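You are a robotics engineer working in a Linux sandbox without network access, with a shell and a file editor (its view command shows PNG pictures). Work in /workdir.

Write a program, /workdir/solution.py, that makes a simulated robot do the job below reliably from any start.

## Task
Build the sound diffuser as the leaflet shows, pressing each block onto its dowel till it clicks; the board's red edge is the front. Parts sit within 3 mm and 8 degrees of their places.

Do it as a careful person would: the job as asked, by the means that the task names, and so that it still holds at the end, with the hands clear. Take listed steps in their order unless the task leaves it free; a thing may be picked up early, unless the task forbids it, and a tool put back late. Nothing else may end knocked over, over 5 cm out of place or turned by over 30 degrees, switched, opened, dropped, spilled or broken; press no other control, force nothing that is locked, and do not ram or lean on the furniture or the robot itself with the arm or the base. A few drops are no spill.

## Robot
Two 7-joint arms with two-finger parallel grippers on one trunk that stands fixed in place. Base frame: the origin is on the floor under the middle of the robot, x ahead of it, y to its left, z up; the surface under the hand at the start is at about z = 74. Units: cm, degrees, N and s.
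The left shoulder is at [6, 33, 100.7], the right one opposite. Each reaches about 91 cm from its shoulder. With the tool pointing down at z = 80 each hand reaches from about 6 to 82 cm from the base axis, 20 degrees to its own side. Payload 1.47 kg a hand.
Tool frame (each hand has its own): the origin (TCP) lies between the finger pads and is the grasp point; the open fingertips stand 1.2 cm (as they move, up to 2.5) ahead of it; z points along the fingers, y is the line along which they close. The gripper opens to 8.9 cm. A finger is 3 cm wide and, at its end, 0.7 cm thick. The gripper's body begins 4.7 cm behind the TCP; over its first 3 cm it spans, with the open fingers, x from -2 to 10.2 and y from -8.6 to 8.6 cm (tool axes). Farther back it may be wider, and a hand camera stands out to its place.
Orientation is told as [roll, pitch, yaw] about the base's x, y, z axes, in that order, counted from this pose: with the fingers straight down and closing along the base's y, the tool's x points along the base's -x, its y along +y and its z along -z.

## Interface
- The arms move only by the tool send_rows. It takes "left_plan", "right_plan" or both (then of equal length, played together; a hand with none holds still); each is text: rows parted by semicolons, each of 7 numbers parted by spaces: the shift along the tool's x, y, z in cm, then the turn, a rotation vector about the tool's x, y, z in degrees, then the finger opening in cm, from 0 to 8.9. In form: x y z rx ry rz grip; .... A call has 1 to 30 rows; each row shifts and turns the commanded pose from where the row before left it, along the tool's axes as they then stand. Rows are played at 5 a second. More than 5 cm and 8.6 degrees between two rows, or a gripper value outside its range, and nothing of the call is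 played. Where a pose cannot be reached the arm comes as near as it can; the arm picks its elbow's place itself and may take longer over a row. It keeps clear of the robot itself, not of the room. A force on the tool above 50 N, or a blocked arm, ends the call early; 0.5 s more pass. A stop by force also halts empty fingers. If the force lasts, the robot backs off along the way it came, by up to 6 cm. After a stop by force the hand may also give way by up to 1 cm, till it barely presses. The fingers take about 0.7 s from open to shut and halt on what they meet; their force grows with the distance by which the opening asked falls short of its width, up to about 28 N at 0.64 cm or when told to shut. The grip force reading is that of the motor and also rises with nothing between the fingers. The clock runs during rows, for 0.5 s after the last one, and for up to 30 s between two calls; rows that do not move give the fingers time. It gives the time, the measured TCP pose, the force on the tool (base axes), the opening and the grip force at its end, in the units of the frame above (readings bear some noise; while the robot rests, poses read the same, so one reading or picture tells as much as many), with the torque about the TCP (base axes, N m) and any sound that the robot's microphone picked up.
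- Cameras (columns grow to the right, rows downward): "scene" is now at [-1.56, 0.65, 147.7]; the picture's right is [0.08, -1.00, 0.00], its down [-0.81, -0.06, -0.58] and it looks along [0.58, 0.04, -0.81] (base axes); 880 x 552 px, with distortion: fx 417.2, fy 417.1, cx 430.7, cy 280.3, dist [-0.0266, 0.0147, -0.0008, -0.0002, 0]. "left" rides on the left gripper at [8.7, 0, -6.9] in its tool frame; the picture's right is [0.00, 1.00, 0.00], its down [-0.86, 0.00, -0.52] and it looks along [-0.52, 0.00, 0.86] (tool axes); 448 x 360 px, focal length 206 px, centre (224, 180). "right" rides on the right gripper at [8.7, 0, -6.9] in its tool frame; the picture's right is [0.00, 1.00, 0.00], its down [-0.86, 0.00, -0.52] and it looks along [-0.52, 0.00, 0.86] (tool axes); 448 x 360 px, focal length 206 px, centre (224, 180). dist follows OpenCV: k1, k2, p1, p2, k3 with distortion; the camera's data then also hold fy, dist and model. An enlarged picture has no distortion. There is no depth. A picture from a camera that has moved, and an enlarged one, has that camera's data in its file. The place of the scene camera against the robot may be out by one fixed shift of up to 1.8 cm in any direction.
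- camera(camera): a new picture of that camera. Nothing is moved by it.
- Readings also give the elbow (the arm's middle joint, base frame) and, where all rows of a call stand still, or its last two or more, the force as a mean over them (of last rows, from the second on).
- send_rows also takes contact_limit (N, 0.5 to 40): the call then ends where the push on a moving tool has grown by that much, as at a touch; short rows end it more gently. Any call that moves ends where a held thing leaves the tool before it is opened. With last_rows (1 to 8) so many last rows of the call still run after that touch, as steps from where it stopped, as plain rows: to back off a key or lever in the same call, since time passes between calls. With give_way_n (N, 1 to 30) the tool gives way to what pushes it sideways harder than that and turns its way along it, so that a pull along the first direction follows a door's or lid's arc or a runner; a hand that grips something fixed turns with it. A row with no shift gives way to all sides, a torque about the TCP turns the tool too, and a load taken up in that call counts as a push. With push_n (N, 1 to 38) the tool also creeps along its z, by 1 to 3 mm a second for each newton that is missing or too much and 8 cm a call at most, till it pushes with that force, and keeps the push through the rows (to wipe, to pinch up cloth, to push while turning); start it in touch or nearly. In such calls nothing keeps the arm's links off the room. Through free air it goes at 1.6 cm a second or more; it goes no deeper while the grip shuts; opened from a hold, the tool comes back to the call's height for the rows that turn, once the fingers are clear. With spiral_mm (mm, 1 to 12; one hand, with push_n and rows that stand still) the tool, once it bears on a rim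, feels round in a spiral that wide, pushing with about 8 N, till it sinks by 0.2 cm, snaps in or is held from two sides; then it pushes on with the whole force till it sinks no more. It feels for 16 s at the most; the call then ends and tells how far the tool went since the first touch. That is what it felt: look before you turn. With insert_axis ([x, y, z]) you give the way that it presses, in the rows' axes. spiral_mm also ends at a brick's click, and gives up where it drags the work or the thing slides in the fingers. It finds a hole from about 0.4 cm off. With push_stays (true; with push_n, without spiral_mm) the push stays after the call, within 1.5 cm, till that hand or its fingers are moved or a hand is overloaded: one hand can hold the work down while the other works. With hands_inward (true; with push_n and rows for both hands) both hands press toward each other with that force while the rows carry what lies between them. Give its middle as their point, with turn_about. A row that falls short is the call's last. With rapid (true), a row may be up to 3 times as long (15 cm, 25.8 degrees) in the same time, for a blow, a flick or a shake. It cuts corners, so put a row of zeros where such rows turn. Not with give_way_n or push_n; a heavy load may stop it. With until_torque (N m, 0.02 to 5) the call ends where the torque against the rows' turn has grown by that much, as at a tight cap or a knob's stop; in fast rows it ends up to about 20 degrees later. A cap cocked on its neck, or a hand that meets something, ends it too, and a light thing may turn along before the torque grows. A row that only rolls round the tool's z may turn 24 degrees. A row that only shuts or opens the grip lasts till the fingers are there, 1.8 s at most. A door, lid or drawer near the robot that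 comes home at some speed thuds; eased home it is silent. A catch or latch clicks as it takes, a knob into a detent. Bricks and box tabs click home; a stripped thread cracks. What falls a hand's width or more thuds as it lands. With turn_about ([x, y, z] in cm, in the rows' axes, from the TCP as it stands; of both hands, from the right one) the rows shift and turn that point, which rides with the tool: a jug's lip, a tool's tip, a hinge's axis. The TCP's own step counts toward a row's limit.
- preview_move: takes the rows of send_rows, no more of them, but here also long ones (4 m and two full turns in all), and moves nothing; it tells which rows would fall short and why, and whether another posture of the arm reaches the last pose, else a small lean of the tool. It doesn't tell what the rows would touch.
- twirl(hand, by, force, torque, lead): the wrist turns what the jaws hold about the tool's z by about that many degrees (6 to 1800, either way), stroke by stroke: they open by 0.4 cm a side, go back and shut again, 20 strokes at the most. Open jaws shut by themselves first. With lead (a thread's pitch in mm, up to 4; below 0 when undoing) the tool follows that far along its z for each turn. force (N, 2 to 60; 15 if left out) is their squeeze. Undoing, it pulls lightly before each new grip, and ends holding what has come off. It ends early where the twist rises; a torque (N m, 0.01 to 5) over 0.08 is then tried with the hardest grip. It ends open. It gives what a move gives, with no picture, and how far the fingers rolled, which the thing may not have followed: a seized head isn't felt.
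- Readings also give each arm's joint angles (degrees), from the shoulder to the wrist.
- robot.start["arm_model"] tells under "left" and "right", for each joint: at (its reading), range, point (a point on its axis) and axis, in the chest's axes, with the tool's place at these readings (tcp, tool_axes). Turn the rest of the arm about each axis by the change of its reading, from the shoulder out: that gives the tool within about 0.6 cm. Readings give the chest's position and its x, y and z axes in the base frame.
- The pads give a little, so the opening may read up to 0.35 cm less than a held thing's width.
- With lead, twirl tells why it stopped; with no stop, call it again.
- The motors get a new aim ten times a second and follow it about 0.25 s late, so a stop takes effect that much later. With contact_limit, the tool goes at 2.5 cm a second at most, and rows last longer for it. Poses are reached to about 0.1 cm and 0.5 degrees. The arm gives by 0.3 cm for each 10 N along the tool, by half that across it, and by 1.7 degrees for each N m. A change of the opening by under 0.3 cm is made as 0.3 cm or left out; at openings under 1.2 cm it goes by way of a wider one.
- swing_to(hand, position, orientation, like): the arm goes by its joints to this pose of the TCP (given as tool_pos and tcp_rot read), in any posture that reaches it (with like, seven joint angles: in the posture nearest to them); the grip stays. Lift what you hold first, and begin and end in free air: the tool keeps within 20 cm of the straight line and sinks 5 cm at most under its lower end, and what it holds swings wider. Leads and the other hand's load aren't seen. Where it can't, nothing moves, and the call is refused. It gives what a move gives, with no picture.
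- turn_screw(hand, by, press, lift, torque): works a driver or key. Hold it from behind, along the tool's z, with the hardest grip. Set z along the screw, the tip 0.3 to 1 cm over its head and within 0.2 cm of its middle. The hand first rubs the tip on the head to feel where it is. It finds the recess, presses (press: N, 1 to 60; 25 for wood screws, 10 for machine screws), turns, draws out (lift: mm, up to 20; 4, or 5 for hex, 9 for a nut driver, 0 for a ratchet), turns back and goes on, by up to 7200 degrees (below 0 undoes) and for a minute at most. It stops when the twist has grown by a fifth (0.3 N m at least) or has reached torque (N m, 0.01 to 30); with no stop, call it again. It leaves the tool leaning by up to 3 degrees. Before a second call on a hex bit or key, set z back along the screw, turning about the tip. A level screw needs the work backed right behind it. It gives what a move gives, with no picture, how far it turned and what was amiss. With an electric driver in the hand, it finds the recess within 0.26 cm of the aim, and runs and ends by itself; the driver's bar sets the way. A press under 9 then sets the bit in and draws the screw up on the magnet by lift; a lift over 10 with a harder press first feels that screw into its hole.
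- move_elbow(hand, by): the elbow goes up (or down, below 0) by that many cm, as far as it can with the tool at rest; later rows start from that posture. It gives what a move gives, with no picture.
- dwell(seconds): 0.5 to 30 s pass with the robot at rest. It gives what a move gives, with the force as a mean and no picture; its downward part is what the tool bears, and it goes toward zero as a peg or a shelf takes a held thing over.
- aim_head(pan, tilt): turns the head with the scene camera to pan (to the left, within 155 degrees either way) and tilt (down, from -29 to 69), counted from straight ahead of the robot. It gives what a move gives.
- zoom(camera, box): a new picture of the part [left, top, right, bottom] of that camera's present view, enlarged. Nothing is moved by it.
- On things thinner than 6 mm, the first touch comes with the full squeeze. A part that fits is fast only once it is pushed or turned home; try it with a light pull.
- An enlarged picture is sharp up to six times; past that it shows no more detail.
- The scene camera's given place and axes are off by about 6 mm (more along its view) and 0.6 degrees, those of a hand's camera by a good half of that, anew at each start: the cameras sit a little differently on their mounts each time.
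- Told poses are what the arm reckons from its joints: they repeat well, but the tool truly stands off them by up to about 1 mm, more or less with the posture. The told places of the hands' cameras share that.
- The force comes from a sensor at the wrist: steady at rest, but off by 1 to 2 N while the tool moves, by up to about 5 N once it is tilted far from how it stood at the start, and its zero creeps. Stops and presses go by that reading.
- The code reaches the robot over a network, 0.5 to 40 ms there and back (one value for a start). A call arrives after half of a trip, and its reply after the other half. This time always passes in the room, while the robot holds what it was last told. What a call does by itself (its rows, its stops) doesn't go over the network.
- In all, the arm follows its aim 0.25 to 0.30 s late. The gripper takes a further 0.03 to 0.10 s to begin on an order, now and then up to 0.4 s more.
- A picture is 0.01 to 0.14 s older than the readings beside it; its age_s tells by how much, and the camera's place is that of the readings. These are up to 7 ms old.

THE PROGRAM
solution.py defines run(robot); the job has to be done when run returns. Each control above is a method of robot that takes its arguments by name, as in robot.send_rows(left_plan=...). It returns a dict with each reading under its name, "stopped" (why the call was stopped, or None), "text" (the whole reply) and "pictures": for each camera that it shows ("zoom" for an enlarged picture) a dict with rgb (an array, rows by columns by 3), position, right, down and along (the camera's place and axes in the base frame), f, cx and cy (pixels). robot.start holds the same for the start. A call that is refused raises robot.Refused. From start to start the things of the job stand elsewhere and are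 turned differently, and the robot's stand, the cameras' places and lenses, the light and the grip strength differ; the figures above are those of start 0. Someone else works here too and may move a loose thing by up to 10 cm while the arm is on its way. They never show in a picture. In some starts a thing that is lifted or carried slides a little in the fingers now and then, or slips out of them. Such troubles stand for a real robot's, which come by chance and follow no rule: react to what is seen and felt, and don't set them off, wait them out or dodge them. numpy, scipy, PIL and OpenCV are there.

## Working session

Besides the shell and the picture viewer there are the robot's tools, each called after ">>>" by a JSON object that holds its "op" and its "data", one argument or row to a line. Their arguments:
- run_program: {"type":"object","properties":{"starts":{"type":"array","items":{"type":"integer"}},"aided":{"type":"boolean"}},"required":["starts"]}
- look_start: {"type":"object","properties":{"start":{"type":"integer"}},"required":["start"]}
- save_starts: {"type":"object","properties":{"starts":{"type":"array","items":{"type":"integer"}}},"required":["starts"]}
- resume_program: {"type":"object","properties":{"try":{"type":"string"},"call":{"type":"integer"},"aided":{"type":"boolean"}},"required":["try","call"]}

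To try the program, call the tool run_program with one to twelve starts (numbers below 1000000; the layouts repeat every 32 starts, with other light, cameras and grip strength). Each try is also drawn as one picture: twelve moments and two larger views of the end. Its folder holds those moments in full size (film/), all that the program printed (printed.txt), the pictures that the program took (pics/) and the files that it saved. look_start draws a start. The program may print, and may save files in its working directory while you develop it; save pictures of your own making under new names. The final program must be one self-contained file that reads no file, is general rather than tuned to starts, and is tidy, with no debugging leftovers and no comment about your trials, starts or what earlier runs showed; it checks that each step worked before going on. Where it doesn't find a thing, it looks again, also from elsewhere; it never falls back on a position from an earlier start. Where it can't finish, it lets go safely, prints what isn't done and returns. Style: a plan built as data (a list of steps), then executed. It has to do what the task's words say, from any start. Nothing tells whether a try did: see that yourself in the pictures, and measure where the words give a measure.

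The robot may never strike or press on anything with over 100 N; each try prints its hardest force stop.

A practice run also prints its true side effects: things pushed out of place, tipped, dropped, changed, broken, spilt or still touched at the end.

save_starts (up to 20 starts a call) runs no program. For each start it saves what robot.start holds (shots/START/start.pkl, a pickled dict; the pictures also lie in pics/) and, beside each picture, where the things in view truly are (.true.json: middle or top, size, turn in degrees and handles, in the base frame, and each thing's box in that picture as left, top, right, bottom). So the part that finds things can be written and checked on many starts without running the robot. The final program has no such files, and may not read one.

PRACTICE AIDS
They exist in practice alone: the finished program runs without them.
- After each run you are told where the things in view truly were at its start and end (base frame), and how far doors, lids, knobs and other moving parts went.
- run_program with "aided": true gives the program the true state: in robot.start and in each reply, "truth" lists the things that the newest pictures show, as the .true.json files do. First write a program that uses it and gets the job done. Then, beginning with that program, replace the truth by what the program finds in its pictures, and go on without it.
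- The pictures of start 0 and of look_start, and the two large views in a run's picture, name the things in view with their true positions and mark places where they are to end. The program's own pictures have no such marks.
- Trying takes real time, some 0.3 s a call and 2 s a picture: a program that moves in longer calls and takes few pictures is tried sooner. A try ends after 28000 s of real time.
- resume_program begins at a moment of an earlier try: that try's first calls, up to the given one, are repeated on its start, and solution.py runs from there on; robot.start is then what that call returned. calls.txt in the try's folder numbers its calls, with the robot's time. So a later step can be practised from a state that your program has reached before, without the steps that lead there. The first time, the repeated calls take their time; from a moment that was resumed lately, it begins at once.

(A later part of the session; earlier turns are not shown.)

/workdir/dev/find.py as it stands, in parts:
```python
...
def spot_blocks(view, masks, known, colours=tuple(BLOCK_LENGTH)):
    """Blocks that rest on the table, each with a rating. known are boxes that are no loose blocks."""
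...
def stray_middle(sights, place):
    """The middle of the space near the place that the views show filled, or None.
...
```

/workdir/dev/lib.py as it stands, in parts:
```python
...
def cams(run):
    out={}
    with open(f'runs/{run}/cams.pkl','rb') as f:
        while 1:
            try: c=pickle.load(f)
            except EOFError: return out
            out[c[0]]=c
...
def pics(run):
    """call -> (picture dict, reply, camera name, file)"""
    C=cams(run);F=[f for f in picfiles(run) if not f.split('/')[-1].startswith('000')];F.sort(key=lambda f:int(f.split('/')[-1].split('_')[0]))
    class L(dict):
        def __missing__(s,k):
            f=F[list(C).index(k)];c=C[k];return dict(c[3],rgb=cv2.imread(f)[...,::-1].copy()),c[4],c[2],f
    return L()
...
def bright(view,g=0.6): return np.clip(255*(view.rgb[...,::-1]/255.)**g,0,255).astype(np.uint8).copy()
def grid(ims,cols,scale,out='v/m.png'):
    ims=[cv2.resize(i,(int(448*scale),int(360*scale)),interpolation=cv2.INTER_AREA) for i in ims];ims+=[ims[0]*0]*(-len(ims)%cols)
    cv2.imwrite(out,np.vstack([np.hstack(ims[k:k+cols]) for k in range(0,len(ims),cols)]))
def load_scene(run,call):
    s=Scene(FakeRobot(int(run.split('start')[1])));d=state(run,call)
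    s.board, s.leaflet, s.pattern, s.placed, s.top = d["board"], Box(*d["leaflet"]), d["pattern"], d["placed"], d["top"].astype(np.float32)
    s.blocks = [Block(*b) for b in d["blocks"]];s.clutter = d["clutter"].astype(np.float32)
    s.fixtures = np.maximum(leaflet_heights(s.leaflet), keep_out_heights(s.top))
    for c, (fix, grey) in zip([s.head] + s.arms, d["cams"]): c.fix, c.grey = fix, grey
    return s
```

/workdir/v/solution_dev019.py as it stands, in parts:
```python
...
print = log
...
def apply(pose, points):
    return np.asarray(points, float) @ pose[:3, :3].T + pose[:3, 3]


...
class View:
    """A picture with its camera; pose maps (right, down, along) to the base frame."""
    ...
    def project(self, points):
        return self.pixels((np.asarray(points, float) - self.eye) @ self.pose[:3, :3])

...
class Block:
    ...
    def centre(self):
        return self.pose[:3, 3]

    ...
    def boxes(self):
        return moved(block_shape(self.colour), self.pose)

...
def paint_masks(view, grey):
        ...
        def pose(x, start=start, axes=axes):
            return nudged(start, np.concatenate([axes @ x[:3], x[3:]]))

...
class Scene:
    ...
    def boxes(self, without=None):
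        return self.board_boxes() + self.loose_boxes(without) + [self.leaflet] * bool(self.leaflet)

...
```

```bash
cd /workdir && sed -n '/#83 /,/#160 /p' runs/020_start15/log.txt | grep -v "hole " | cut -c1-250; sed -n 1,36p dev/find.py
```

```text
  76.1 #83 MOVE left cream insert from [43.66 41.38 75.25] to [69.83  9.5  77.05] tilt 0/0 cost 2.2 open 5.7 cert 1.0
  84.7 #86   sight block share 1.00 n 32 moved [0.1 0.3 0. ] 1.0
  99.2 #94    !! ['stopped (left hand): the held thing left the tool; the commanded pose is now the measured one'] stopped (left hand): the held thing left the tool; the commanded pose is now the measured one
  99.2 #94 Trouble with 'press a cream block on in column 2, row 4 from the front': the left arm did not arrive (stopped (left hand): the held thing left the tool; the commanded pose is now the measured one).
 107.6 #99 checkpoint 0
 107.6 #102   track board share 0.82 moved [0.04 0.06]
 107.6 #102   survey {'c': 5, 'o': 4, 't': 5, 'b': 5} missing []
 107.6 #103 MOVE left cream insert from [61.48 22.48 75.25] to [69.83  9.5  77.05] tilt 0/0 cost 2.2 open 5.7 cert 1.0
 112.0 #106   sight block share 1.00 n 32 moved [0.05 0.09 0.  ] 0.8
 127.1 #114 Trouble with 'press a cream block on in column 2, row 4 from the front': the left arm did not arrive (None).
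 129.1 #117   sight hold share 1.0 n 0 moved [ 0.02  0.06 -0.07] [ 0.01 -0.04  0.  ] down [-0.  0.  1.]
 135.4 #121   sight hold share 1.0 n 0 moved [ 0.01 -0.06 -0.07] [-0.    0.05 -0.01] down [-0.  0.  1.]
 139.6 #124   set down at [-0.03 -0.02  0.09] F [-0.1 -0.3  0.5]
 145.9 #128 checkpoint 0
 145.9 #131   track board share 0.83 moved [0.03 0.01]
 145.9 #131   survey {'c': 5, 'o': 4, 't': 5, 'b': 5} missing []
 145.9 #131 MOVE left cream insert from [73.06 22.44 75.25] to [69.83  9.5  77.05] tilt 0/0 cost 2.2 open 5.7 cert 1.0
 149.7 #134   sight block share 1.00 n 32 moved [0.1  0.08 0.  ] 1.0
 164.1 #142 Trouble with 'press a cream block on in column 2, row 4 from the front': the left arm did not arrive (None).
 165.9 #145   sight hold share 1.0 n 0 moved [ 0.01  0.04 -0.14] [ 0.01 -0.05 -0.  ] down [ 0. -0.  1.]
 170.6 #148   sight hold share 1.0 n 0 moved [ 0.01 -0.03 -0.  ] [ 0.   -0.03  0.  ] down [-0. -0.  1.]
 174.9 #151   set down at [0.04 0.04 0.  ] F [-0.3 -0.2  0.4]
 180.1 #155 checkpoint 0
 180.1 #158   track board share 0.80 moved [0.03 0.06]
 180.1 #158   survey {'c': 5, 'o': 4, 't': 5, 'b': 5} missing []
 180.1 #159 MOVE left cream insert from [67.17 50.58 75.25] to [69.83  9.5  77.05] tilt 0/0 cost 2.5 open 5.7 cert 1.0
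 184.6 #162   sight block share 1.00 n 32 moved [ 0.17  0.25 -0.  ] 1.4
 200.0 #173   sight hold share 1.0 n 0 moved [-0.02  0.04 -0.25] [ 0.01 -0.1  -0.  ] down [-0.  0.  1.]
 200.0 #173   sight board share 0.80 n 256 moved [-0.02  0.03 -0.03] 0.04
 203.0 #178   sight hold share 1.0 n 0 moved [ 0.01  0.01 -0.04] [ 0.01  0.01 -0.01] down [-0.  0.  1.]
 203.0 #178   sight board share 0.79 n 255 moved [-0.01  0.    0.02] 0.07
 206.0 #183   sight hold share 1.0 n 0 moved [0.01 0.02 0.02] [ 0.02  0.07 -0.01] down [-0.  0.  1.]
 206.0 #183   sight board share 0.79 n 259 moved [ 0.01 -0.   -0.01] 0.08
 209.0 #186    lowered to [-0.05 -0.06  3.95] entry 1.2 F [-0.4 -0.3  0.2] T [-0.01 -0.06  0.  ] stopped in row 1 (left hand): the force on the too
 211.4 #187    coax r 0.06 at [-0.02 -0.03  3.94] F [-0.1 -0.9  4.4]
 213.7 #188    coax r 0.12 at [-0.08 -0.04  3.94] F [-2.4 -0.7  5.8]
 216.0 #189    coax r 0.19 at [-0.03  0.03  3.93] F [-0.8 -0.7  5.7]
 218.3 #190    coax r 0.27 at [-0.01 -0.07  3.93] F [ 1.1 -2.7  6.3]
 220.3 #194   sight hold share 1.0 n 0 moved [-0.01 -0.01 -0.2 ] [ 0.01 -0.04 -0.  ] down [ 0.01 -0.    1.  ]
 220.3 #194   sight board share 0.78 n 245 moved [ 0.02  0.01 -0.01] 0.03
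 223.4 #199   sight hold share 1.0 n 0 moved [-0.02 -0.01 -0.3 ] [ 0.01 -0.05 -0.01] down [ 0.01 -0.    1.  ]
 223.4 #199   sight board share 0.78 n 239 moved [-0.    0.02 -0.01] 0.05
 223.4 #199 Trouble with 'press a cream block on in column 2, row 4 from the front': the cream block has shifted too far in the fingers.
 225.5 #202   sight hold share 1.0 n 0 moved [0.02 0.   0.01] [ 0.01 -0.02 -0.02] down [ 0.01 -0.    1.  ]
 225.5 #202 Trouble aside there is no place to put the cream block
 242.8 #210 checkpoint 0
 242.8 #213   track board share 0.84 moved [0.06 0.04]
 242.8 #213   survey {'c': 4, 'o': 4, 't': 5, 'b': 5} missing ['cream']
 256.7 #222   stray? cream at [70.24 11.24 78.  ] views 3 middle [74.74  7.49 76.75]
 256.7 #222   stray cream share 0.33 cover 0.42 n 42 at [76.48  4.55 76.35] axis [-0.92  0.32  0.23]
 273.4 #230   stray? cream at [74.18  3.78 78.  ] views 3 middle [74.93  6.78 76.75]
 273.4 #230   stray cream share 0.34 cover 0.38 n 42 at [77.28  5.22 75.61] axis [ 0.01 -0.36  0.93]
 286.6 #237   stray? cream at [74.37  3.72 78.  ] views 3 middle [75.12  5.97 76.75]
 286.6 #237   stray cream share 0.42 cover 0.38 n 59 at [76.82  4.37 75.74] axis [0.43 0.27 0.86]
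 302.2 #245   stray? cream at [70.35 11.25 78.  ] views 3 middle [74.85  7.5  76.75]
 302.2 #245   stray cream share 0.43 cover 0.42 n 61 at [77.17  4.93 75.54] axis [-0.33  0.24 -0.91]
 318.3 #255   stray? cream at [59.56  0.99 78.  ] views 3 middle [68.56  9.99 79.75]
 318.3 #255   stray cream share 0.50 cover 0.66 n 47 at [69.71 11.27 78.88] axis [ 0.29 -0.96 -0.01]
 333.3 #264   stray? cream at [75.91  4.19 78.  ] views 3 middle [75.91  6.44 76.75]
 333.3 #264   stray cream share 0.38 cover 0.45 n 51 at [76.63  5.04 76.31] axis [-0.58 -0.36 -0.73]
 336.5 #265 MOVE left cream insert from [62.77 51.38 75.25] to [69.88  9.51 77.02] tilt 0/0 cost 2.2 open 5.7 cert 1.0
 340.8 #268   sight block share 1.00 n 32 moved [0.24 0.33 0.01] 0.1
 356.1 #280   sight hold share 1.0 n 0 moved [-0.    0.03 -0.26] [ 0.   -0.05  0.01] down [-0. -0.  1.]
 356.1 #280   sight board share 0.75 n 239 moved [-0.04  0.02  0.01] 0.05
 359.1 #285   sight hold share 1.0 n 0 moved [ 0.01  0.03 -0.12] [ 0.01 -0.07  0.  ] down [-0. -0.  1.]
 359.1 #285   sight board share 0.75 n 239 moved [ 0.01 -0.03  0.  ] 0.03
 362.0 #290   sight hold share 1.0 n 0 moved [ 0.   -0.01 -0.03] [ 0.    0.01 -0.  ] down [-0. -0.  1.]
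 362.0 #290   sight board share 0.81 n 262 moved [-0.03 -0.    0.02] 0.03
 365.0 #293    lowered to [ 0.03 -0.06  4.04] entry 1.2 F [ 0.2 -0.8  1. ] T [0.09 0.02 0.  ] stopped in row 1 (left hand): the force on the too
 367.3 #294    coax r 0.06 at [-0.1  -0.04  4.04] F [ 0.8 -0.9  5.2]
 369.7 #295    coax r 0.12 at [-0.13 -0.05  4.04] F [-1.8  0.   6.3]
 372.0 #296    coax r 0.19 at [-0.05  0.06  4.02] F [ 1.  -1.4  6.2]
 374.3 #297    coax r 0.27 at [-0.15 -0.04  4.  ] F [-1.4 -1.2  6.9]
 376.3 #301   sight hold share 1.0 n 0 moved [-0.   -0.01 -0.14] [ 0.01 -0.01  0.  ] down [-0.01 -0.    1.  ]
 376.3 #301   sight board share 0.78 n 246 moved [ 0.09 -0.   -0.04] 0.07
 376.3 #301 Trouble with 'press a cream block on in column 2, row 4 from the front': the cream block has shifted too far in the fingers.
 378.2 #304   sight hold share 1.0 n 0 moved [ 0.01 -0.   -0.01] [ 0.01 -0.   -0.01] down [-0.02  0.    1.  ]
 381.6 #307   sight hold share 1.0 n 0 moved [ 0.    0.   -0.04] [ 0.01 -0.05 -0.  ] down [-0. -0.  1.]
 385.8 #310   set down at [0.03 0.03 0.06] F [-0.2 -0.5  0.7]
 391.0 #314 checkpoint 0
 391.0 #317   track board share 0.84 moved [0.02 0.09]
 391.0 #317   survey {'c': 4, 'o': 4, 't': 5, 'b': 5} missing ['cream']
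 407.4 #326   stray? cream at [74.17  3.74 78.  ] views 3 middle [75.67  6.74 76.75]
 407.4 #326   stray cream share 0.37 cover 0.44 n 53 at [77.33  3.72 75.7 ] axis [-0.38 -0.2  -0.9 ]
 424.0 #334   stray? cream at [70.35 12.03 78.  ] views 3 middle [74.1   7.53 77.5 ]
 424.0 #334   stray cream share 0.35 cover 0.44 n 45 at [76.02  4.83 75.91] axis [-0.03  0.38 -0.93]
 440.5 #342   stray? cream at [74.29  3.77 78.  ] views 3 middle [75.04  6.77 76.75]
 440.5 #342   stray cream share 0.39 cover 0.43 n 56 at [77.    4.03 76.02] axis [-0.49  0.01 -0.87]
 457.0 #350   stray? cream at [70.41 12.03 78.  ] views 3 middle [74.16  7.53 76.75]
 457.0 #350   stray cream share 0.36 cover 0.43 n 49 at [76.25  4.98 75.82] axis [-0.55 -0.13 -0.82]
 473.1 #360   stray? cream at [59.58  1.09 78.  ] views 3 middle None
 486.1 #369   stray? cream at [75.91  4.14 78.  ] views 3 middle [75.91  6.39 76.75]
 486.1 #369   stray cream share 0.40 cover 0.46 n 54 at [77.21  5.29 75.91] axis [-0.33 -0.61 -0.72]
 489.2 #370 MOVE left cream insert from [62.88 25.92 75.25] to [69.87  9.49 77.02] tilt 0/-0 cost 2.2 open 5.7 cert 4.0
 494.1 #373   sight block share 1.00 n 32 moved [0.1  0.15 0.01] 1.6
 509.2 #384   sight hold share 1.0 n 0 moved [-0.    0.03 -0.21] [ 0.01 -0.09 -0.01] down [0. 0. 1.]
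 509.2 #384   sight board share 0.73 n 237 moved [-0.02  0.01 -0.  ] 0.02
 512.2 #389   sight hold share 1.0 n 0 moved [ 0.01  0.   -0.08] [ 0.01 -0.04 -0.01] down [-0.  0.  1.]
 512.2 #389   sight board share 0.77 n 247 moved [-0.03  0.02  0.01] 0.03
 515.2 #394   sight hold share 1.0 n 0 moved [0.02 0.01 0.  ] [ 0.02 -0.01 -0.02] down [-0.  0.  1.]
 515.2 #394   sight board share 0.74 n 242 moved [-0.02 -0.02 -0.01] 0.01
 518.1 #397    lowered to [-0.07 -0.01  3.93] entry 1.2 F [ 0.  -0.7  0.5] T [ 0.09 -0.02  0.01] stopped in row 1 (left hand): the force on the too
 520.5 #398    coax r 0.06 at [-0.06 -0.01  3.92] F [ 0.1 -0.9  4.5]
 522.8 #399    coax r 0.12 at [-0.05 -0.    3.9 ] F [-0.3 -0.9  3.9]
 525.1 #400    coax r 0.19 at [-0.07  0.07  3.9 ] F [ 0.1 -0.7  5.3]
 527.5 #401    coax r 0.27 at [-0.03  0.04  3.87] F [ 0.3 -1.1  5.1]
 529.4 #405   sight hold share 1.0 n 0 moved [-0.01  0.01 -0.16] [ 0.02 -0.02 -0.01] down [-0.01 -0.    1.  ]
 529.4 #405   sight board share 0.77 n 242 moved [ 0.05 -0.   -0.02] 0.03
 532.3 #410   sight hold share 0.0 n 0 moved [0. 0. 0.] [0. 0. 0.] down [-0.01 -0.    1.  ]
 532.3 #410   sight board share 0.73 n 225 moved [-0.06 -0.    0.  ] 0.04
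 535.2 #413    lowered to [-0.01  0.02  1.48] entry 1.2 F [-0.1 -1.3  1. ] T [0.05 0.01 0.01] stopped in row 4 (left hand): the force on the too
 537.6 #414    coax r 0.06 at [-0.08  0.06  1.13] F [-0.5 -1.   1.2]
 540.1 #415    lowered to [-0.03 -0.01  0.18] entry 1.2 F [-0.6 -1.   0.9] T [ 0.07 -0.03  0.  ] stopped in row 10 (left hand): the force on the to
 541.2 #416    push 6 at [ 0.   -0.01  0.  ] z 78.89 F [ 0.3 -1.4  5.5] clicks 0
 542.1 #417    push 10 at [ 0.    0.   -0.01] z 78.88 F [ 1.7 -2.3  8.8] clicks 0
 548.6 #423    tips at [-0.02 -0.06  1.05]
 549.9 #424    push 12 at [ 0.    0.25 -0.25] z 81.75 F [ 0.  -0.8 10. ] clicks 0
 551.1 #425    push 16 at [ 0.    0.43 -0.18] z 81.57 F [-2.5  1.8 15.3] clicks 0
 552.2 #426    push 20 at [ 0.03  0.6  -0.41] z 81.16 F [ 0.5  2.6 16.1] clicks 0
 553.3 #427    push 24 at [-0.12  0.27 -1.  ] z 80.16 F [ 2.2 -1.8 12.8] clicks 0
 554.8 #428    push 28 at [-0.1   0.16 -0.6 ] z 79.56 F [ 0.7 -1.8 21.1] clicks 0
 556.2 #429    push 32 at [-0.16  0.11 -0.76] z 78.80 F [-2.4 -1.5 23.5] clicks 0
 557.5 #430    push 36 at [-0.16  0.11  0.  ] z 78.80 F [-8.9  1.  38.2] clicks 0
 558.4 #431    push 40 at [-0.16  0.11 -0.01] z 78.79 F [-10.2   1.   42.9] clicks 0
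 559.9 #432    !! [] stopped in row 2 (left hand): the arm was blocked (hand on something outside); the commanded pose is now the measured one
 559.9 #432    push 44 at [-0.07  0.16  0.03] z 78.82 F [-0.8 -1.   3.6] clicks 0
 560.6 #433 Trouble with 'press a cream block on in column 2, row 4 from the front': the cream block does not click.
 566.9 #437 checkpoint 0
 566.9 #440   track board share 0.79 moved [0.28 0.69]
 566.9 #440   survey {'c': 4, 'o': 4, 't': 5, 'b': 5} missing ['cream']
 583.5 #449   stray? cream at [73.53  4.11 78.  ] views 3 middle [76.53  6.36 76.  ]
 583.5 #449   stray cream share 0.38 cover 0.45 n 54 at [77.11  3.71 76.01] axis [-0.48 -0.17 -0.86]
 600.0 #457   stray? cream at [70.64 12.9  78.  ] views 3 middle [75.14  6.9  76.75]
 600.0 #457   stray cream share 0.38 cover 0.50 n 52 at [76.69  4.4  75.91] axis [-0.34 -0.37 -0.86]
 616.7 #465   stray? cream at [73.62  4.27 78.  ] views 3 middle [75.87  5.77 76.75]
 616.7 #465   stray cream share 0.42 cover 0.48 n 60 at [77.08  3.83 76.09] axis [-0.55 -0.18 -0.82]
 633.3 #473   stray? cream at [70.56 12.92 78.  ] views 3 middle [75.81  6.17 76.75]
 633.3 #473   stray cream share 0.38 cover 0.49 n 54 at [77.09  4.81 75.87] axis [-0.5  -0.07 -0.86]
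 649.5 #483   stray? cream at [59.67  1.18 78.  ] views 3 middle None
 662.4 #492   stray? cream at [75.93  4.18 78.  ] views 3 middle [76.68  5.68 76.  ]
 662.4 #492   stray cream share 0.34 cover 0.50 n 46 at [77.13  5.43 75.74] axis [ 0.44 -0.01  0.9 ]
 665.5 #493 MOVE left cream stand from [69.73  9.63 77.21] to [64.5  26.   75.25] tilt 15/15 cost 3.4 open 5.7 cert 7.0
 670.8 #496   sight block share 0.38 n 14 moved [ 0.14 -0.05  0.  ] 2.0
 670.8 #496 Trouble with 'press a cream block on in column 2, row 4 from the front': the cream block is not where it was.
 674.6 #498 checkpoint 0
 674.6 #501   track board share 0.78 moved [0.27 0.55]
 674.6 #501   survey {'c': 4, 'o': 4, 't': 5, 'b': 5} missing ['cream']
 689.5 #510   stray? cream at [70.05  8.46 78.  ] views 3 middle [70.05  9.96 77.5 ]
 689.5 #510   stray cream share 0.83 cover 0.48 n 111 at [69.76  8.61 77.84] axis [-0.04 -0.45  0.89]
 705.4 #518   stray? cream at [70.47 12.55 78.  ] views 3 middle [69.72 10.3  78.25]
 705.4 #518   stray cream share 0.40 cover 0.44 n 53 at [69.93 11.42 78.72] axis [-0.03  0.28  0.96]
 721.3 #526   stray? cream at [70.09  8.44 78.  ] views 3 middle [70.09  9.94 77.5 ]
 721.3 #526   stray cream share 0.81 cover 0.48 n 109 at [69.74  8.59 77.8 ] axis [ 0.01 -0.43  0.9 ]
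 736.7 #534   stray? cream at [70.42 12.49 78.  ] views 3 middle [69.67 10.24 78.25]
 736.7 #534   stray cream share 0.43 cover 0.43 n 58 at [69.97 11.48 78.68] axis [ 0.08 -0.22 -0.97]
 752.4 #544   stray? cream at [59.62  1.21 78.  ] views 3 middle [68.25  8.71 78.25]
 752.4 #544   stray cream share 0.83 cover 0.59 n 103 at [69.71  8.6  77.83] axis [-0.02 -0.45  0.89]
 752.4 #544 MOVE right cream stand from [69.71  8.6  77.83] to [ 52.5  -25.    75.25] tilt 42/15 cost 3.1 open 5.7 cert 2.0
 764.0 #550   sight block share 0.97 n 37 moved [ 0.04  0.08 -0.01] 1.2
 777.9 #559   sight hold share 1.0 n 0 moved [0.01 0.04 0.02] [ 0.03  0.17 -0.01] down [-0.26  0.    0.97]
 781.8 #562   set down at [-0.01 -0.01  0.1 ] F [0.9 0.7 0.8]
 784.0 #564 MOVE left cream insert from [56.86 60.17 75.25] to [69.87  9.57 77.01] tilt 0/0 cost 2.3 open 5.7 cert 4.0
 791.6 #568   sight block share 1.00 n 32 moved [0.21 0.35 0.  ] 0.7
 808.2 #580   sight hold share 1.0 n 0 moved [-0.01  0.04 -0.2 ] [ 0.01 -0.06 -0.  ] down [-0. -0.  1.]
 808.2 #580   sight board share 0.72 n 232 moved [-0.29  0.08 -0.02] 0.51
 811.1 #585   sight hold share 1.0 n 0 moved [ 0.01  0.02 -0.01] [0.01 0.01 0.  ] down [ 0. -0.  1.]
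 811.1 #585   sight board share 0.72 n 229 moved [-0.02  0.    0.01] 0.03
 814.0 #590   sight hold share 1.0 n 0 moved [-0.   -0.02 -0.03] [-0.01  0.03  0.  ] down [ 0. -0.  1.]
 814.0 #590   sight board share 0.73 n 238 moved [-0.06  0.01  0.02] 0.03
 817.0 #593    lowered to [ 0.06 -0.08  3.93] entry 1.2 F [-0.1 -0.2  0.1] T [0.04 0.02 0.01] stopped in row 1 (left hand): the force on the too
 819.3 #594    coax r 0.06 at [-0.09 -0.08  3.93] F [-1.  -1.2  5.4]
 821.6 #595    coax r 0.12 at [-0.1  -0.09  3.92] F [-0.5 -1.   5.2]
 823.9 #596    coax r 0.19 at [-0.09 -0.03  3.91] F [ 0.1 -1.6  5.5]
 826.3 #597    coax r 0.27 at [-0.07  0.1   3.88] F [ 0.4 -1.   6.4]
 828.2 #601   sight hold share 1.0 n 0 moved [-0.01 -0.   -0.16] [ 0.   -0.04  0.  ] down [-0.01 -0.    1.  ]
 828.2 #601   sight board share 0.73 n 232 moved [ 0.01 -0.    0.  ] 0.03
 831.1 #606   sight hold share 1.0 n 0 moved [ 0.01 -0.    0.03] [ 0.01  0.01 -0.01] down [ 0. -0.  1.]
 831.1 #606   sight board share 0.74 n 231 moved [ 0.01 -0.01  0.01] 0.01
 834.1 #611   sight hold share 1.0 n 0 moved [ 0.01  0.   -0.  ] [ 0.01  0.   -0.  ] down [0. 0. 1.]
 834.1 #611   sight board share 0.72 n 225 moved [ 0.01  0.02 -0.02] 0.03
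 837.0 #614    lowered to [0.01 0.04 3.44] entry 1.2 F [-0.4 -0.1  0.5] T [ 0.05 -0.06  0.01] stopped in row 1 (left hand): the force on the too
 839.4 #615    coax r 0.06 at [-0.04  0.03  3.42] F [ 0.9 -0.2  4.9]
 841.7 #616    coax r 0.12 at [-0.07  0.04  3.41] F [-1.2  0.3  5.3]
 844.0 #617    coax r 0.19 at [-0.11  0.04  3.44] F [-1.   0.2  5.6]
 846.3 #618    coax r 0.27 at [-0.05  0.02  3.42] F [-1.  -0.1  4.8]
 848.3 #622   sight hold share 1.0 n 0 moved [ 0.01 -0.01 -0.04] [ 0.01 -0.01 -0.01] down [ 0. -0.  1.]
 848.3 #622   sight board share 0.71 n 221 moved [-0.    0.03  0.  ] 0.07
 851.4 #627   sight hold share 1.0 n 0 moved [ 0.01  0.02 -0.  ] [ 0.01 -0.   -0.  ] down [ 0. -0.  1.]
 851.4 #627   sight board share 0.72 n 219 moved [ 0.01 -0.01  0.  ] 0.02
 854.4 #632   sight hold share 1.0 n 0 moved [-0.    0.01 -0.03] [ 0.01  0.01 -0.  ] down [ 0. -0.  1.]
 854.4 #632   sight board share 0.71 n 222 moved [-0.02  0.01  0.03] 0.01
 857.5 #635    lowered to [0.01 0.01 3.46] entry 1.2 F [ 0.  -0.4  0.6] T [0.09 0.01 0.01] stopped in row 1 (left hand): the force on the too
 859.9 #636    coax r 0.06 at [-0.02  0.04  3.45] F [ 0.4 -0.3  4. ]
 862.2 #637    coax r 0.12 at [-0.02  0.04  3.46] F [-0.6 -0.1  4.6]
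 864.5 #638    coax r 0.19 at [-0.06  0.06  3.47] F [-0.2  0.2  4.4]
 866.9 #639    coax r 0.27 at [-0.12  0.1   3.5 ] F [-1.6  0.3  6.1]
 867.8 #640 Trouble with 'press a cream block on in column 2, row 4 from the front': the cream block does not go onto its dowel.
 869.5 #643   sight hold share 1.0 n 0 moved [ 0.01 -0.01  0.06] [ 0.    0.04 -0.  ] down [0. 0. 1.]
 877.0 #647   sight hold share 1.0 n 0 moved [-0.16 -0.03 -0.33] [ 0.   13.51 -0.01] down [ 0. -0.  1.]
 877.0 #647 Trouble aside the cream block has shifted too far in the fingers
 898.2 #657 checkpoint 0
 898.2 #660   track board share 0.83 moved [0.08 0.18]
 898.2 #660   survey {'c': 5, 'o': 4, 't': 5, 'b': 5} missing []
 898.2 #662 MOVE left cream insert from [55.3  60.09 75.25] to [69.97  9.98 77.05] tilt 0/0 cost 2.2 open 5.7 cert 1.0
 903.1 #665   sight block share 1.00 n 32 moved [0.22 0.39 0.01] 0.7
 919.0 #677   sight hold share 1.0 n 0 moved [-0.01  0.02 -0.06] [ 0.01  0.02 -0.01] down [-0. -0.  1.]
 919.0 #677   sight board share 0.77 n 248 moved [-0.09  0.05 -0.04] 0.12
 922.0 #682   sight hold share 1.0 n 0 moved [ 0.01  0.03 -0.05] [ 0.01 -0.03 -0.01] down [-0. -0.  1.]
 922.0 #682   sight board share 0.72 n 234 moved [-0.01 -0.01  0.02] 0.06
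 924.9 #687   sight hold share 1.0 n 0 moved [0.02 0.   0.03] [ 0.01  0.02 -0.01] down [-0. -0.  1.]
 924.9 #687   sight board share 0.74 n 242 moved [0.01 0.02 0.01] 0.11
 927.8 #690    lowered to [0.01 0.03 3.85] entry 1.2 F [-0.1 -0.2  0. ] T [ 0.04 -0.02  0.  ] stopped in row 1 (left hand): the force on the too
 930.2 #691    coax r 0.06 at [-0.02 -0.01  3.84] F [-0.8 -0.1  5.4]
 932.5 #692    coax r 0.12 at [-0.06 -0.01  3.84] F [-1.  -0.5  5.4]
 934.8 #693    coax r 0.19 at [-0.01  0.03  3.83] F [-0.2 -0.7  5.1]
 937.1 #694    coax r 0.27 at [-0.03  0.03  3.82] F [ 0.6 -1.6  6.1]
 939.1 #698   sight hold share 1.0 n 0 moved [-0.01 -0.01 -0.19] [-0.   -0.05 -0.01] down [ 0. -0.  1.]
 939.1 #698   sight board share 0.73 n 229 moved [ 0.   -0.   -0.02] 0.04
 941.6 #703   sight hold share 1.0 n 0 moved [ 0.01 -0.   -0.  ] [ 0.   -0.01 -0.01] down [ 0. -0.  1.]
 941.6 #703   sight board share 0.73 n 227 moved [-0.02  0.01  0.01] 0.04
 944.6 #708   sight hold share 1.0 n 0 moved [0. 0. 0.] [-0. -0. -0.] down [ 0. -0.  1.]
 944.6 #708   sight board share 0.74 n 233 moved [-0.03 -0.02  0.01] 0.01
 947.6 #711    lowered to [ 0.09 -0.01  3.33] entry 1.2 F [ 0.1 -0.3 -0.3] T [ 0.03 -0.01  0.  ] stopped in row 1 (left hand): the force on the too
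 949.9 #712    coax r 0.06 at [-0.1  -0.03  3.32] F [-2.1 -0.1  5.9]
 952.2 #713    coax r 0.12 at [-0.13  0.01  3.32] F [-1.7  0.   5.6]
 954.5 #714    coax r 0.19 at [-0.12  0.01  3.32] F [-1.7 -0.1  6.4]
 956.9 #715    coax r 0.27 at [-0.09  0.    3.3 ] F [-1.3 -0.3  6.2]
 958.7 #719   sight hold share 1.0 n 0 moved [ 0.01 -0.01 -0.03] [-0.01 -0.02  0.01] down [-0.01 -0.    1.  ]
 958.7 #719   sight board share 0.73 n 231 moved [ 0.01  0.04 -0.02] 0.01
 961.8 #724   sight hold share 1.0 n 0 moved [-0.07  0.02 -0.27] [ 0.01 13.66 -0.01] down [-0. -0.  1.]
 961.8 #724   sight board share 0.72 n 226 moved [-0.03 -0.01  0.01] 0.03
 961.8 #724 Trouble with 'press a cream block on in column 2, row 4 from the front': the cream block has shifted too far in the fingers.
 963.7 #727   sight hold share 1.0 n 0 moved [ 0.    0.02 -0.02] [0.01 0.09 0.01] down [ 0. -0.  1.]
 963.7 #727 Trouble aside there is no place to put the cream block
 981.5 #735 checkpoint 0
 981.5 #738   track board share 0.84 moved [0.06 0.  ]
 981.5 #738   survey {'c': 5, 'o': 4, 't': 5, 'b': 5} missing []
 981.5 #739 MOVE left cream insert from [65.98 27.31 75.25] to [70.04 10.13 77.04] tilt 0/0 cost 2.2 open 5.7 cert 1.0
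 986.7 #742   sight block share 1.00 n 32 moved [0.12 0.12 0.01] 0.4
1001.4 #750 Trouble with 'press a cream block on in column 2, row 4 from the front': the left arm did not arrive (None).
1001.4 #750 == let go and take the hands clear
1003.1 #753   sight hold share 1.0 n 0 moved [0.07 0.02 0.45] [0.01 0.09 0.  ] down [-0. -0.  1.]
1009.5 #757   sight hold share 1.0 n 0 moved [ 0.01 -0.03 -0.02] [-0.01 -0.01  0.01] down [-0.  0.  1.]
1013.8 #760   set down at [-0.03 -0.04  0.08] F [-0.1 -0.2  0.5]
1020.3 #764 Not done: press a cream block on in column 2, row 4 from the front.
1020.3 #764 Not done: press a cream block on in column 4, row 3 from the front.
1020.3 #764 Not done: press a cream block on in column 5, row 2 from the front.
1020.3 #764 Not done: press a cream block on in column 1, row 1 from the front.
1020.3 #764 Not done: press a cream block on in column 3, row 1 from the front.
1020.3 #764 Not done: press a orange block on in column 4, row 4 from the front.
1020.3 #764 Not done: press a orange block on in column 1, row 3 from the front.
1020.3 #764 Not done: press a orange block on in column 2, row 2 from the front.
1020.3 #764 Not done: press a orange block on in column 4, row 1 from the front.
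1020.3 #764 Not done: press a teal block on in column 1, row 4 from the front.
1020.3 #764 Not done: press a teal block on in column 5, row 4 from the front.
1020.3 #764 Not done: press a teal block on in column 3, row 2 from the front.
1020.3 #764 Not done: press a teal block on in column 2, row 1 from the front.
1020.3 #764 Not done: press a teal block on in column 5, row 1 from the front.
1020.3 #764 Not done: press a blue block on in column 3, row 4 from the front.
1020.3 #764 Not done: press a blue block on in column 2, row 3 from the front.
1020.3 #764 Not done: press a blue block on in column 5, row 3 from the front.
1020.3 #764 Not done: press a blue block on in column 1, row 2 from the front.
1020.3 #764 Not done: press a blue block on in column 4, row 2 from the front.
1020.3 #764 Not done: take the hands clear and compare the work with the leaflet.
# ---------------------------------------------------------------- finding things

SHADED_RIM = 0.035  # how much smaller a block looks between the fingers
PRINTED = {"cream": (0.09, 0.28), "orange": (0.8, 0.92), "teal": (-1.02, 0.04), "blue": (-0.32, -0.71),
           "wood": (0.34, 0.59)}  # the leaflet's inks, as red over green and green over blue


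def log_colour(view):
    """Log brightness, red over green and green over blue."""
    r, g, b = np.moveaxis(np.log(cv2.GaussianBlur(view.rgb.astype(np.float32), (0, 0), 1.0) + 5), 2, 0)
    return np.dstack([(r + g + b) / 3, r - g, g - b])


def table_colour(view):
    """The table's grey in this view, by which its white is balanced."""
    x, y = np.meshgrid(np.arange(34.0, 76.0), np.arange(-48.0, 48.0))
    points = np.stack([x.ravel(), y.ravel(), np.full(x.size, TABLE)], 1)
    colours = sample(log_colour(view), view.project(points[view.sees(points)])[:, None])[:, 0]
    grey = colours[np.abs(colours[:, 1:] - 0.05).max(1) < 0.25]
    return np.median(grey if len(grey) > 20 else colours, 0)


def paint_masks(view, grey):
    light, u, v = np.moveaxis(log_colour(view) - grey, 2, 0)
    return {
        "teal": (u < -0.4) & (v > 0.4 * u),
        "blue": (v < -0.33) & (u < 0.05) & (v <= 0.4 * u),
        "red": (u > 0.7) & (v < 0.3 * u),
        "orange": (u > 0.6) & (v >= 0.3 * u),
        "wood": (u > 0.19) & (u <= 0.6) & (v > 0.33),
        "cream": (u > -0.04) & (u <= 0.19) & (v > 0.135) & (v < 0.55) & (light > -0.7),
        "paper": (np.abs(u) < 0.16) & (np.abs(v) < 0.2) & (light > 0.7),
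        "table": (np.abs(u) < 0.11) & (np.abs(v) < 0.13) & (light > -0.7) & (light < 0.5),
    }
```

```bash
cd /workdir && for s in 9 10 12 13 14; do echo "--- $s"; grep -E "INJECT|stray|Trouble|MOVE.*(lay|stand) .* (7[7-9]|8.)\...\] to" runs/020_start$s/log.txt | sed "s/Trouble with '.*': //" | cut -c1-150 | awk '{k=$0; sub(/^ *[0-9.]+ #[0-9]+ /,"",k); if(k!=p) print; p=k}' | head -32; done
```

```text
--- 9
 406.9 #324 INJECTED DROP orange 5
 409.1 #326 injected drop.
 587.6 #446 the orange block has shifted too far in the fingers.
 919.3 #691 the teal block's hole is at its other end.
 968.8 #726 INJECTED DROP teal 9
 972.0 #728 injected drop.
 992.8 #744   stray? teal at [72.93 18.64 78.  ] views 3 middle [68.43 12.64 80.5 ]
 992.8 #744   stray teal share 0.86 cover 0.95 n 165 at [69.12 15.26 79.85] axis [0.21 0.98 0.  ]
 992.8 #744 MOVE left teal stand from [69.12 15.26 79.85] to [58.5  26.   77.75] tilt 45/-45 cost 3.2 open 5.7 cert 0.0
1498.3 #1100 INJECTED DROP blue 14
1500.5 #1102 injected drop.
1522.5 #1118   stray? blue at [68.85  4.18 78.  ] views 3 middle [64.35  3.43 81.25]
1522.5 #1118   stray blue share 0.83 cover 0.90 n 166 at [64.33  3.14 80.97] axis [ 0.27 -0.74 -0.61]
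1534.9 #1122 the blue block's hole is at its other end.
1598.0 #1163 no blue block can be brought to its dowel.
--- 10
 251.6 #213 INJECTED DROP cream 3
 254.0 #215 injected drop.
 275.4 #231   stray? cream at [53.57 -8.01 78.  ] views 3 middle [53.57 -8.01 77.5 ]
 275.4 #231   stray cream share 0.64 cover 0.90 n 78 at [53.74 -7.93 77.41] axis [0.12 0.01 0.99]
 275.4 #231 MOVE left cream stand from [53.74 -7.93 77.41] to [54.   11.   75.25] tilt 14/15 cost 2.5 open 5.7 cert 3.0
 487.1 #397 the orange block's hole is at its other end.
 777.7 #615 the teal block's hole is at its other end.
 829.0 #649 INJECTED DROP teal 9
 831.6 #651 injected drop.
 850.7 #666   stray? teal at [ 72.01 -18.21  78.  ] views 3 middle [ 74.26 -18.21  76.  ]
 850.7 #666   stray teal share 0.78 cover 0.83 n 126 at [ 75.42 -18.51  77.26] axis [ 0.9  -0.06 -0.44]
 850.7 #666 MOVE right teal lay from [ 75.42 -18.51  77.26] to [ 48. -49.  76.] tilt 19/45 cost 3.9 open 5.7 cert 4.0
1389.0 #1063 the blue block is not square between the fingers.
1438.9 #1098 INJECTED DROP blue 15
1441.2 #1100 injected drop.
1462.2 #1117   stray? blue at [ 65.64 -17.65  78.  ] views 3 middle [ 63.39 -17.65  79.75]
1462.2 #1117   stray blue share 0.76 cover 0.96 n 174 at [ 63.24 -17.75  80.36] axis [-0.18  0.98  0.02]
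1462.2 #1117 MOVE right blue lay from [ 63.24 -17.75  80.36] to [ 49.5 -53.5  76. ] tilt -28/-15 cost 6.7 open 6.8 cert 0.0
1469.0 #1120 the blue block's hole is at its other end.
1472.6 #1126 MOVE right blue lay from [ 63.21 -17.7   80.36] to [40.5  8.  76. ] tilt -28/-15 cost 6.7 open 6.8 cert 2.0
1484.0 #1132 the fingers missed the blue block.
1501.7 #1146   stray? blue at [ 66.76 -17.52  78.  ] views 3 middle [ 64.51 -16.77  79.75]
1501.7 #1146   stray blue share 0.70 cover 0.93 n 142 at [ 64.33 -17.22  80.29] axis [-0.24  0.97  0.  ]
1501.7 #1146 MOVE right blue lay from [ 64.33 -17.22  80.29] to [37.5 -1.  76. ] tilt -27/-15 cost 6.6 open 6.8 cert 0.0
1511.1 #1149 the blue block's hole is at its other end.
1514.6 #1155 MOVE right blue lay from [ 64.28 -17.17  80.29] to [40.5  8.  76. ] tilt 27/15 cost 7.0 open 6.8 cert 3.0
1527.1 #1161 the fingers missed the blue block.
1546.0 #1175   stray? blue at [ 67.83 -17.34  78.  ] views 3 middle [ 65.58 -16.59  79.75]
1546.0 #1175   stray blue share 0.70 cover 0.72 n 117 at [ 65.39 -16.85  80.28] axis [-0.02  1.    0.01]
1546.0 #1175 MOVE right blue lay from [ 65.39 -16.85  80.28] to [46.5 11.  76. ] tilt 28/15 cost 6.8 open 6.8 cert 0.0
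1560.2 #1181 the fingers missed the blue block.
1564.0 #1187 MOVE right blue lay from [ 65.44 -16.87  80.28] to [39.  -5.5 76. ] tilt -33/-30 cost 6.5 open 6.3 cert 0.0
--- 12
 192.9 #178 INJECTED DROP cream 2
 195.2 #180 injected drop.
 216.8 #196   stray? cream at [60.89 -9.23 78.  ] views 3 middle [61.64 -9.23 77.12]
 216.8 #196   stray cream share 0.69 cover 0.85 n 85 at [61.72 -9.33 77.08] axis [ 0.15 -0.05 -0.99]
 216.8 #196 MOVE right cream lay from [61.72 -9.33 77.08] to [39.  8. 76.] tilt -22/60 cost 4.0 open 5.7 cert 6.0
 850.8 #683 INJECTED DROP teal 9
 854.1 #685 injected drop.
1510.1 #1169 INJECTED DROP blue 16
1512.9 #1171 injected drop.
1645.7 #1259 the blue block does not go onto its dowel.
1833.4 #1402 MOVE right blue lay from [43.57  1.9  79.  ] to [40.5  5.  76. ] tilt -45/45 cost 2.3 open 5.7 cert 6.0
--- 13
  88.6 #89 the fingers missed the cream block.
 200.2 #184 INJECTED DROP cream 2
 202.4 #186 injected drop.
 222.8 #202   stray? cream at [72.78 -3.33 78.  ] views 3 middle [77.28 -3.33 75.25]
 222.8 #202   stray cream share 0.25 cover 0.01 n 26 at [76.85 -3.19 76.17] axis [0.16 0.9  0.41]
 237.1 #210   stray? cream at [ 64.5  -17.27  78.  ] views 3 middle [ 64.5  -17.27  77.5 ]
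 237.1 #210   stray cream share 0.86 cover 0.87 n 95 at [ 64.51 -17.31  77.74] axis [-0.05  0.37  0.93]
 237.1 #210 MOVE right cream stand from [ 64.51 -17.31  77.74] to [37.5  17.   75.25] tilt 7/-15 cost 3.2 open 5.7 cert 3.0
 411.7 #350   stray? orange at [42.26 -7.2  78.  ] views 3 middle [44.51 -6.45 76.  ]
 411.7 #350   stray orange share 0.81 cover 0.63 n 103 at [43.67 -7.96 76.  ] axis [ 0.31  0.95 -0.  ]
 526.3 #418   stray? orange at [42.26 -7.24 78.  ] views 3 middle [44.51 -6.49 76.  ]
 526.3 #418   stray orange share 0.79 cover 0.63 n 99 at [43.65 -8.   76.05] axis [-0.3  -0.95  0.01]
 543.5 #427 the right arm did not arrive (None).
 561.4 #443   stray? orange at [42.31 -7.3  78.  ] views 3 middle [44.56 -6.55 76.  ]
 561.4 #443   stray orange share 0.76 cover 0.66 n 96 at [43.67 -7.98 76.09] axis [ 0.32  0.95 -0.01]
 798.2 #593   stray? orange at [42.27 -7.22 78.  ] views 3 middle [44.52 -6.47 76.  ]
 798.2 #593   stray orange share 0.84 cover 0.65 n 106 at [43.65 -7.98 76.02] axis [0.3  0.95 0.01]
 874.6 #640 INJECTED DROP orange 8
 876.8 #642 injected drop.
 898.5 #658   stray? orange at [41.55 -2.48 78.  ] views 3 middle [43.8  -1.73 76.  ]
 898.5 #658   stray orange share 0.72 cover 0.64 n 97 at [42.9  -2.77 76.12] axis [-0.85  0.53 -0.06]
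 977.2 #707 the left arm did not arrive (stopped (left hand): the held thing left the tool; the commanded pose is now the measured one).
1446.1 #1068 the right arm did not arrive (stopped (right hand): the held thing left the tool; the commanded pose is now the measured one).
1822.8 #1353 INJECTED DROP blue 18
1825.3 #1355 injected drop.
--- 14
 446.0 #368 INJECTED DROP orange 6
 448.9 #370 injected drop.
 472.1 #387   stray? orange at [71.24  3.12 78.  ] views 3 middle [71.24  3.87 78.25]
 472.1 #387   stray orange share 0.97 cover 0.89 n 145 at [70.57  3.42 78.75] axis [-0.73 -0.68  0.09]
 472.1 #387 MOVE left orange lay from [70.57  3.42 78.75] to [52.5 14.  76. ] tilt 13/15 cost 2.5 open 5.7 cert 2.0
 940.5 #730 the left arm did not arrive (stopped (left hand): the held thing left the tool; the commanded pose is now the measured one).
 971.6 #750 the right arm did not arrive (stopped (right hand): the held thing left the tool; the commanded pose is now the measured one).
1002.3 #773 something is in the way on the table.
1027.2 #793 the teal block is not where it was.
1052.4 #810 INJECTED DROP teal 11
1055.8 #812 injected drop.
1077.2 #827   stray? teal at [67.72 -8.39 78.  ] views 3 middle [66.22 -8.39 79.  ]
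1077.2 #827   stray teal share 0.81 cover 0.96 n 146 at [65.94 -8.15 79.65] axis [ 0.93  0.36 -0.01]
1077.2 #827 MOVE right teal lay from [65.94 -8.15 79.65] to [43.5  6.5 76. ] tilt -8/15 cost 5.5 open 8.9 cert 0.0
1131.3 #857 the left arm did not arrive (None).
1436.6 #1076 INJECTED DROP blue 14
1438.8 #1078 injected drop.
1461.2 #1094   stray? blue at [74.78 -7.81 78.  ] views 3 middle [71.03 -7.06 81.25]
1461.2 #1094   stray blue share 0.81 cover 0.94 n 204 at [71.19 -8.11 82.33] axis [-0.07  0.8  -0.6 ]
1461.2 #1094 MOVE right blue stand from [71.19 -8.11 82.33] to [43.5 -8.5 79. ] tilt 23/-30 cost 3.7 open 5.7 cert 2.0
1625.5 #1212 the right arm did not arrive (stopped (right hand): the held thing left the tool; the commanded pose is now the measured one).
```

```bash
cd /workdir && cat > dev/r8.py <<'EOF'
exec(open('dev/lib.py').read())
run='020_start15';P=pics(run);C=cams(run);ims=[]
calls=[c for c in C if 211<=c<=222];print([(c,C[c][2]) for c in calls])
s=load_scene(run,210)
for c in calls[-3:]+[calls[1]]:
    p,r,name,f=P[c]
    cam={'scene':s.head,'left':s.arms[0],'right':s.arms[1]}[name];view=View(p,cam.fix)
    if name=='scene':
        uv=view.project(apply(s.board,[0,0,2])).astype(int);sl=np.s_[max(uv[1]-90,0):uv[1]+90,max(uv[0]-112,0):uv[0]+112]
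    else: sl=np.s_[:,:]
    im=bright(view,.8);m=paint_masks(view,cam.grey)['cream'];im2=im.copy();im2[m]=(255,0,255);ims+=[im[sl],im2[sl]]
for run,c0 in (('020_start9',1118),('020_start10',1117)):
    P=pics(run);C=cams(run)
    for c in [c for c in C if c<=c0][-2:]: ims.append(bright(View(P[c][0]),.6))
grid(ims,4,.75)
for b in load_scene('020_start15',128).blocks:
    if b.colour=='cream':print(b.centre,b.pose[:3,2])
EOF
python dev/r8.py
```

```text
[(211, 'scene'), (212, 'scene'), (213, 'scene'), (214, 'scene'), (216, 'left'), (218, 'left'), (221, 'left')]
[67.18 50.57 75.25] [0. 0. 1.]
[73.06 22.44 75.25] [0. 0. 1.]
[80.29 39.78 75.25] [0. 0. 1.]
[76.14  4.15 76.  ] [-0.8 -0.6 -0. ]
[63.   26.   75.25] [0. 0. 1.]
```

View /workdir/v/m.png

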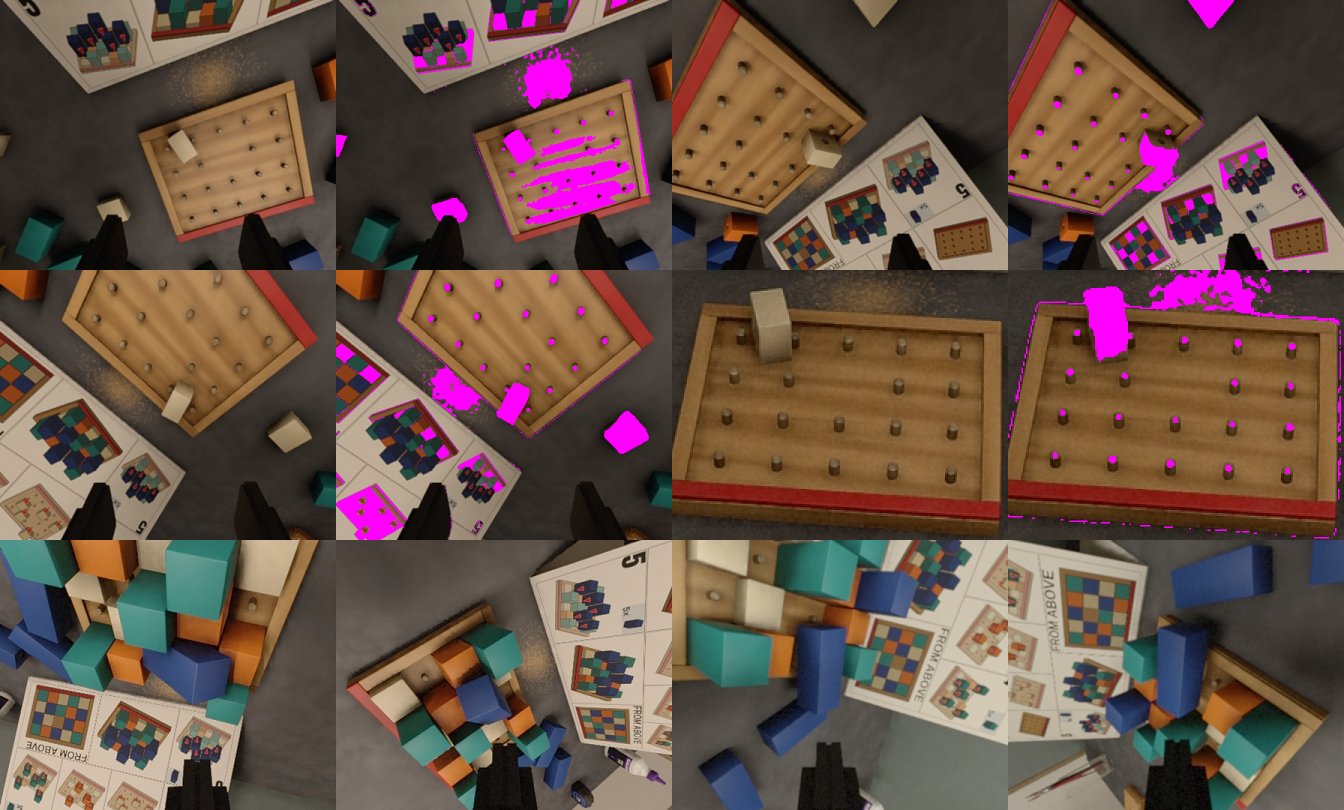

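```bash
cd /workdir
sed -n 138,175p dev/find.py; cat > dev/r9.py <<'EOF'
exec(open('dev/lib.py').read())
run='020_start15';P=pics(run);C=cams(run)
s=load_scene(run,128);s.blocks=[]
for c in [c for c in C if C[c][2]=='scene' and C[c][1]=='zoom' and (100<c<132 or 211<c<214)]:
    view=View(P[c][0],s.head.fix)
    print(c,[(round(float(a),2),b.centre[:2].round(0).tolist()) for a,b in spot_blocks(view,paint_masks(view,s.head.grey),s.boxes(),['cream'])])
EOF
python dev/r9.py
```

```text
def spot_blocks(view, masks, known, colours=tuple(BLOCK_LENGTH)):
    """Blocks that rest on the table, each with a rating. known are boxes that are no loose blocks."""
    taken = silhouettes(view, known + view.blockers, 0.15)
    painted = np.any([masks[colour] for colour in BLOCK_LENGTH], 0)
    found = []
    for colour in colours:
        mask = opened(masks[colour] & ~taken, 3)
        left = mask.copy()
        for _ in range(4):
            fresh = 0
            for pixels in patches(left, 30):
                size = view.focal[0] / np.linalg.norm(on_plane(view, pixels.mean(0), TABLE + 2) - view.eye)
                if not 7 < len(pixels) / size ** 2 < 300:
                    continue
                votes = np.where(taken | painted, 0, -1).astype(np.float32)
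                votes[pixels[:, 1], pixels[:, 0]] = 1
                others = known + [box for _, block in found for box in block.boxes()]
                rated = []
                for guess in block_guesses(view, colour, votes, pixels):
                    pose, share, count = fit_body([view], block_shape(colour), guess, (1, 1, 0, 0, 0, 10),
                                                  (0.7, 0.4, 0.25), others)
                    block = Block(colour, pose)
                    inner = silhouettes(view, block.boxes(), -0.15) & ~taken
                    cover = mask[inner].sum() / max((inner & (mask | ~painted)).sum(), 1)
                    clash = any(box.distance(block.centre) < 1.5 for box in others)
                    if count > 15 and share > 0.5 and cover > 0.7 and not clash:
                        rated.append((share + cover + 0.5 * (votes[inner] > 0).sum() / len(pixels), count * share, block))
                if rated:
                    _, rating, block = max(rated, key=lambda r: r[0])
                    found.append((rating, block))
                    left &= ~silhouettes(view, block.boxes(), 0.25)
                    fresh += 1
                else:
                    left[pixels[:, 1], pixels[:, 0]] = False
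            if not fresh:
                break
    return found

101 [(36.0, [67.0, 51.0]), (34.03, [61.0, 22.0]), (34.03, [73.0, 22.0]), (32.11, [80.0, 40.0]), (11.43, [76.0, 4.0])]
102 []
103 [(18.0, [73.0, 22.0])]
130 [(36.0, [67.0, 51.0]), (26.69, [63.0, 26.0]), (34.03, [73.0, 22.0]), (28.44, [80.0, 40.0]), (9.53, [77.0, 4.0])]
131 []
212 [(34.03, [57.0, 60.0]), (30.03, [63.0, 51.0]), (30.25, [63.0, 26.0]), (30.25, [80.0, 40.0])]
213 []
```

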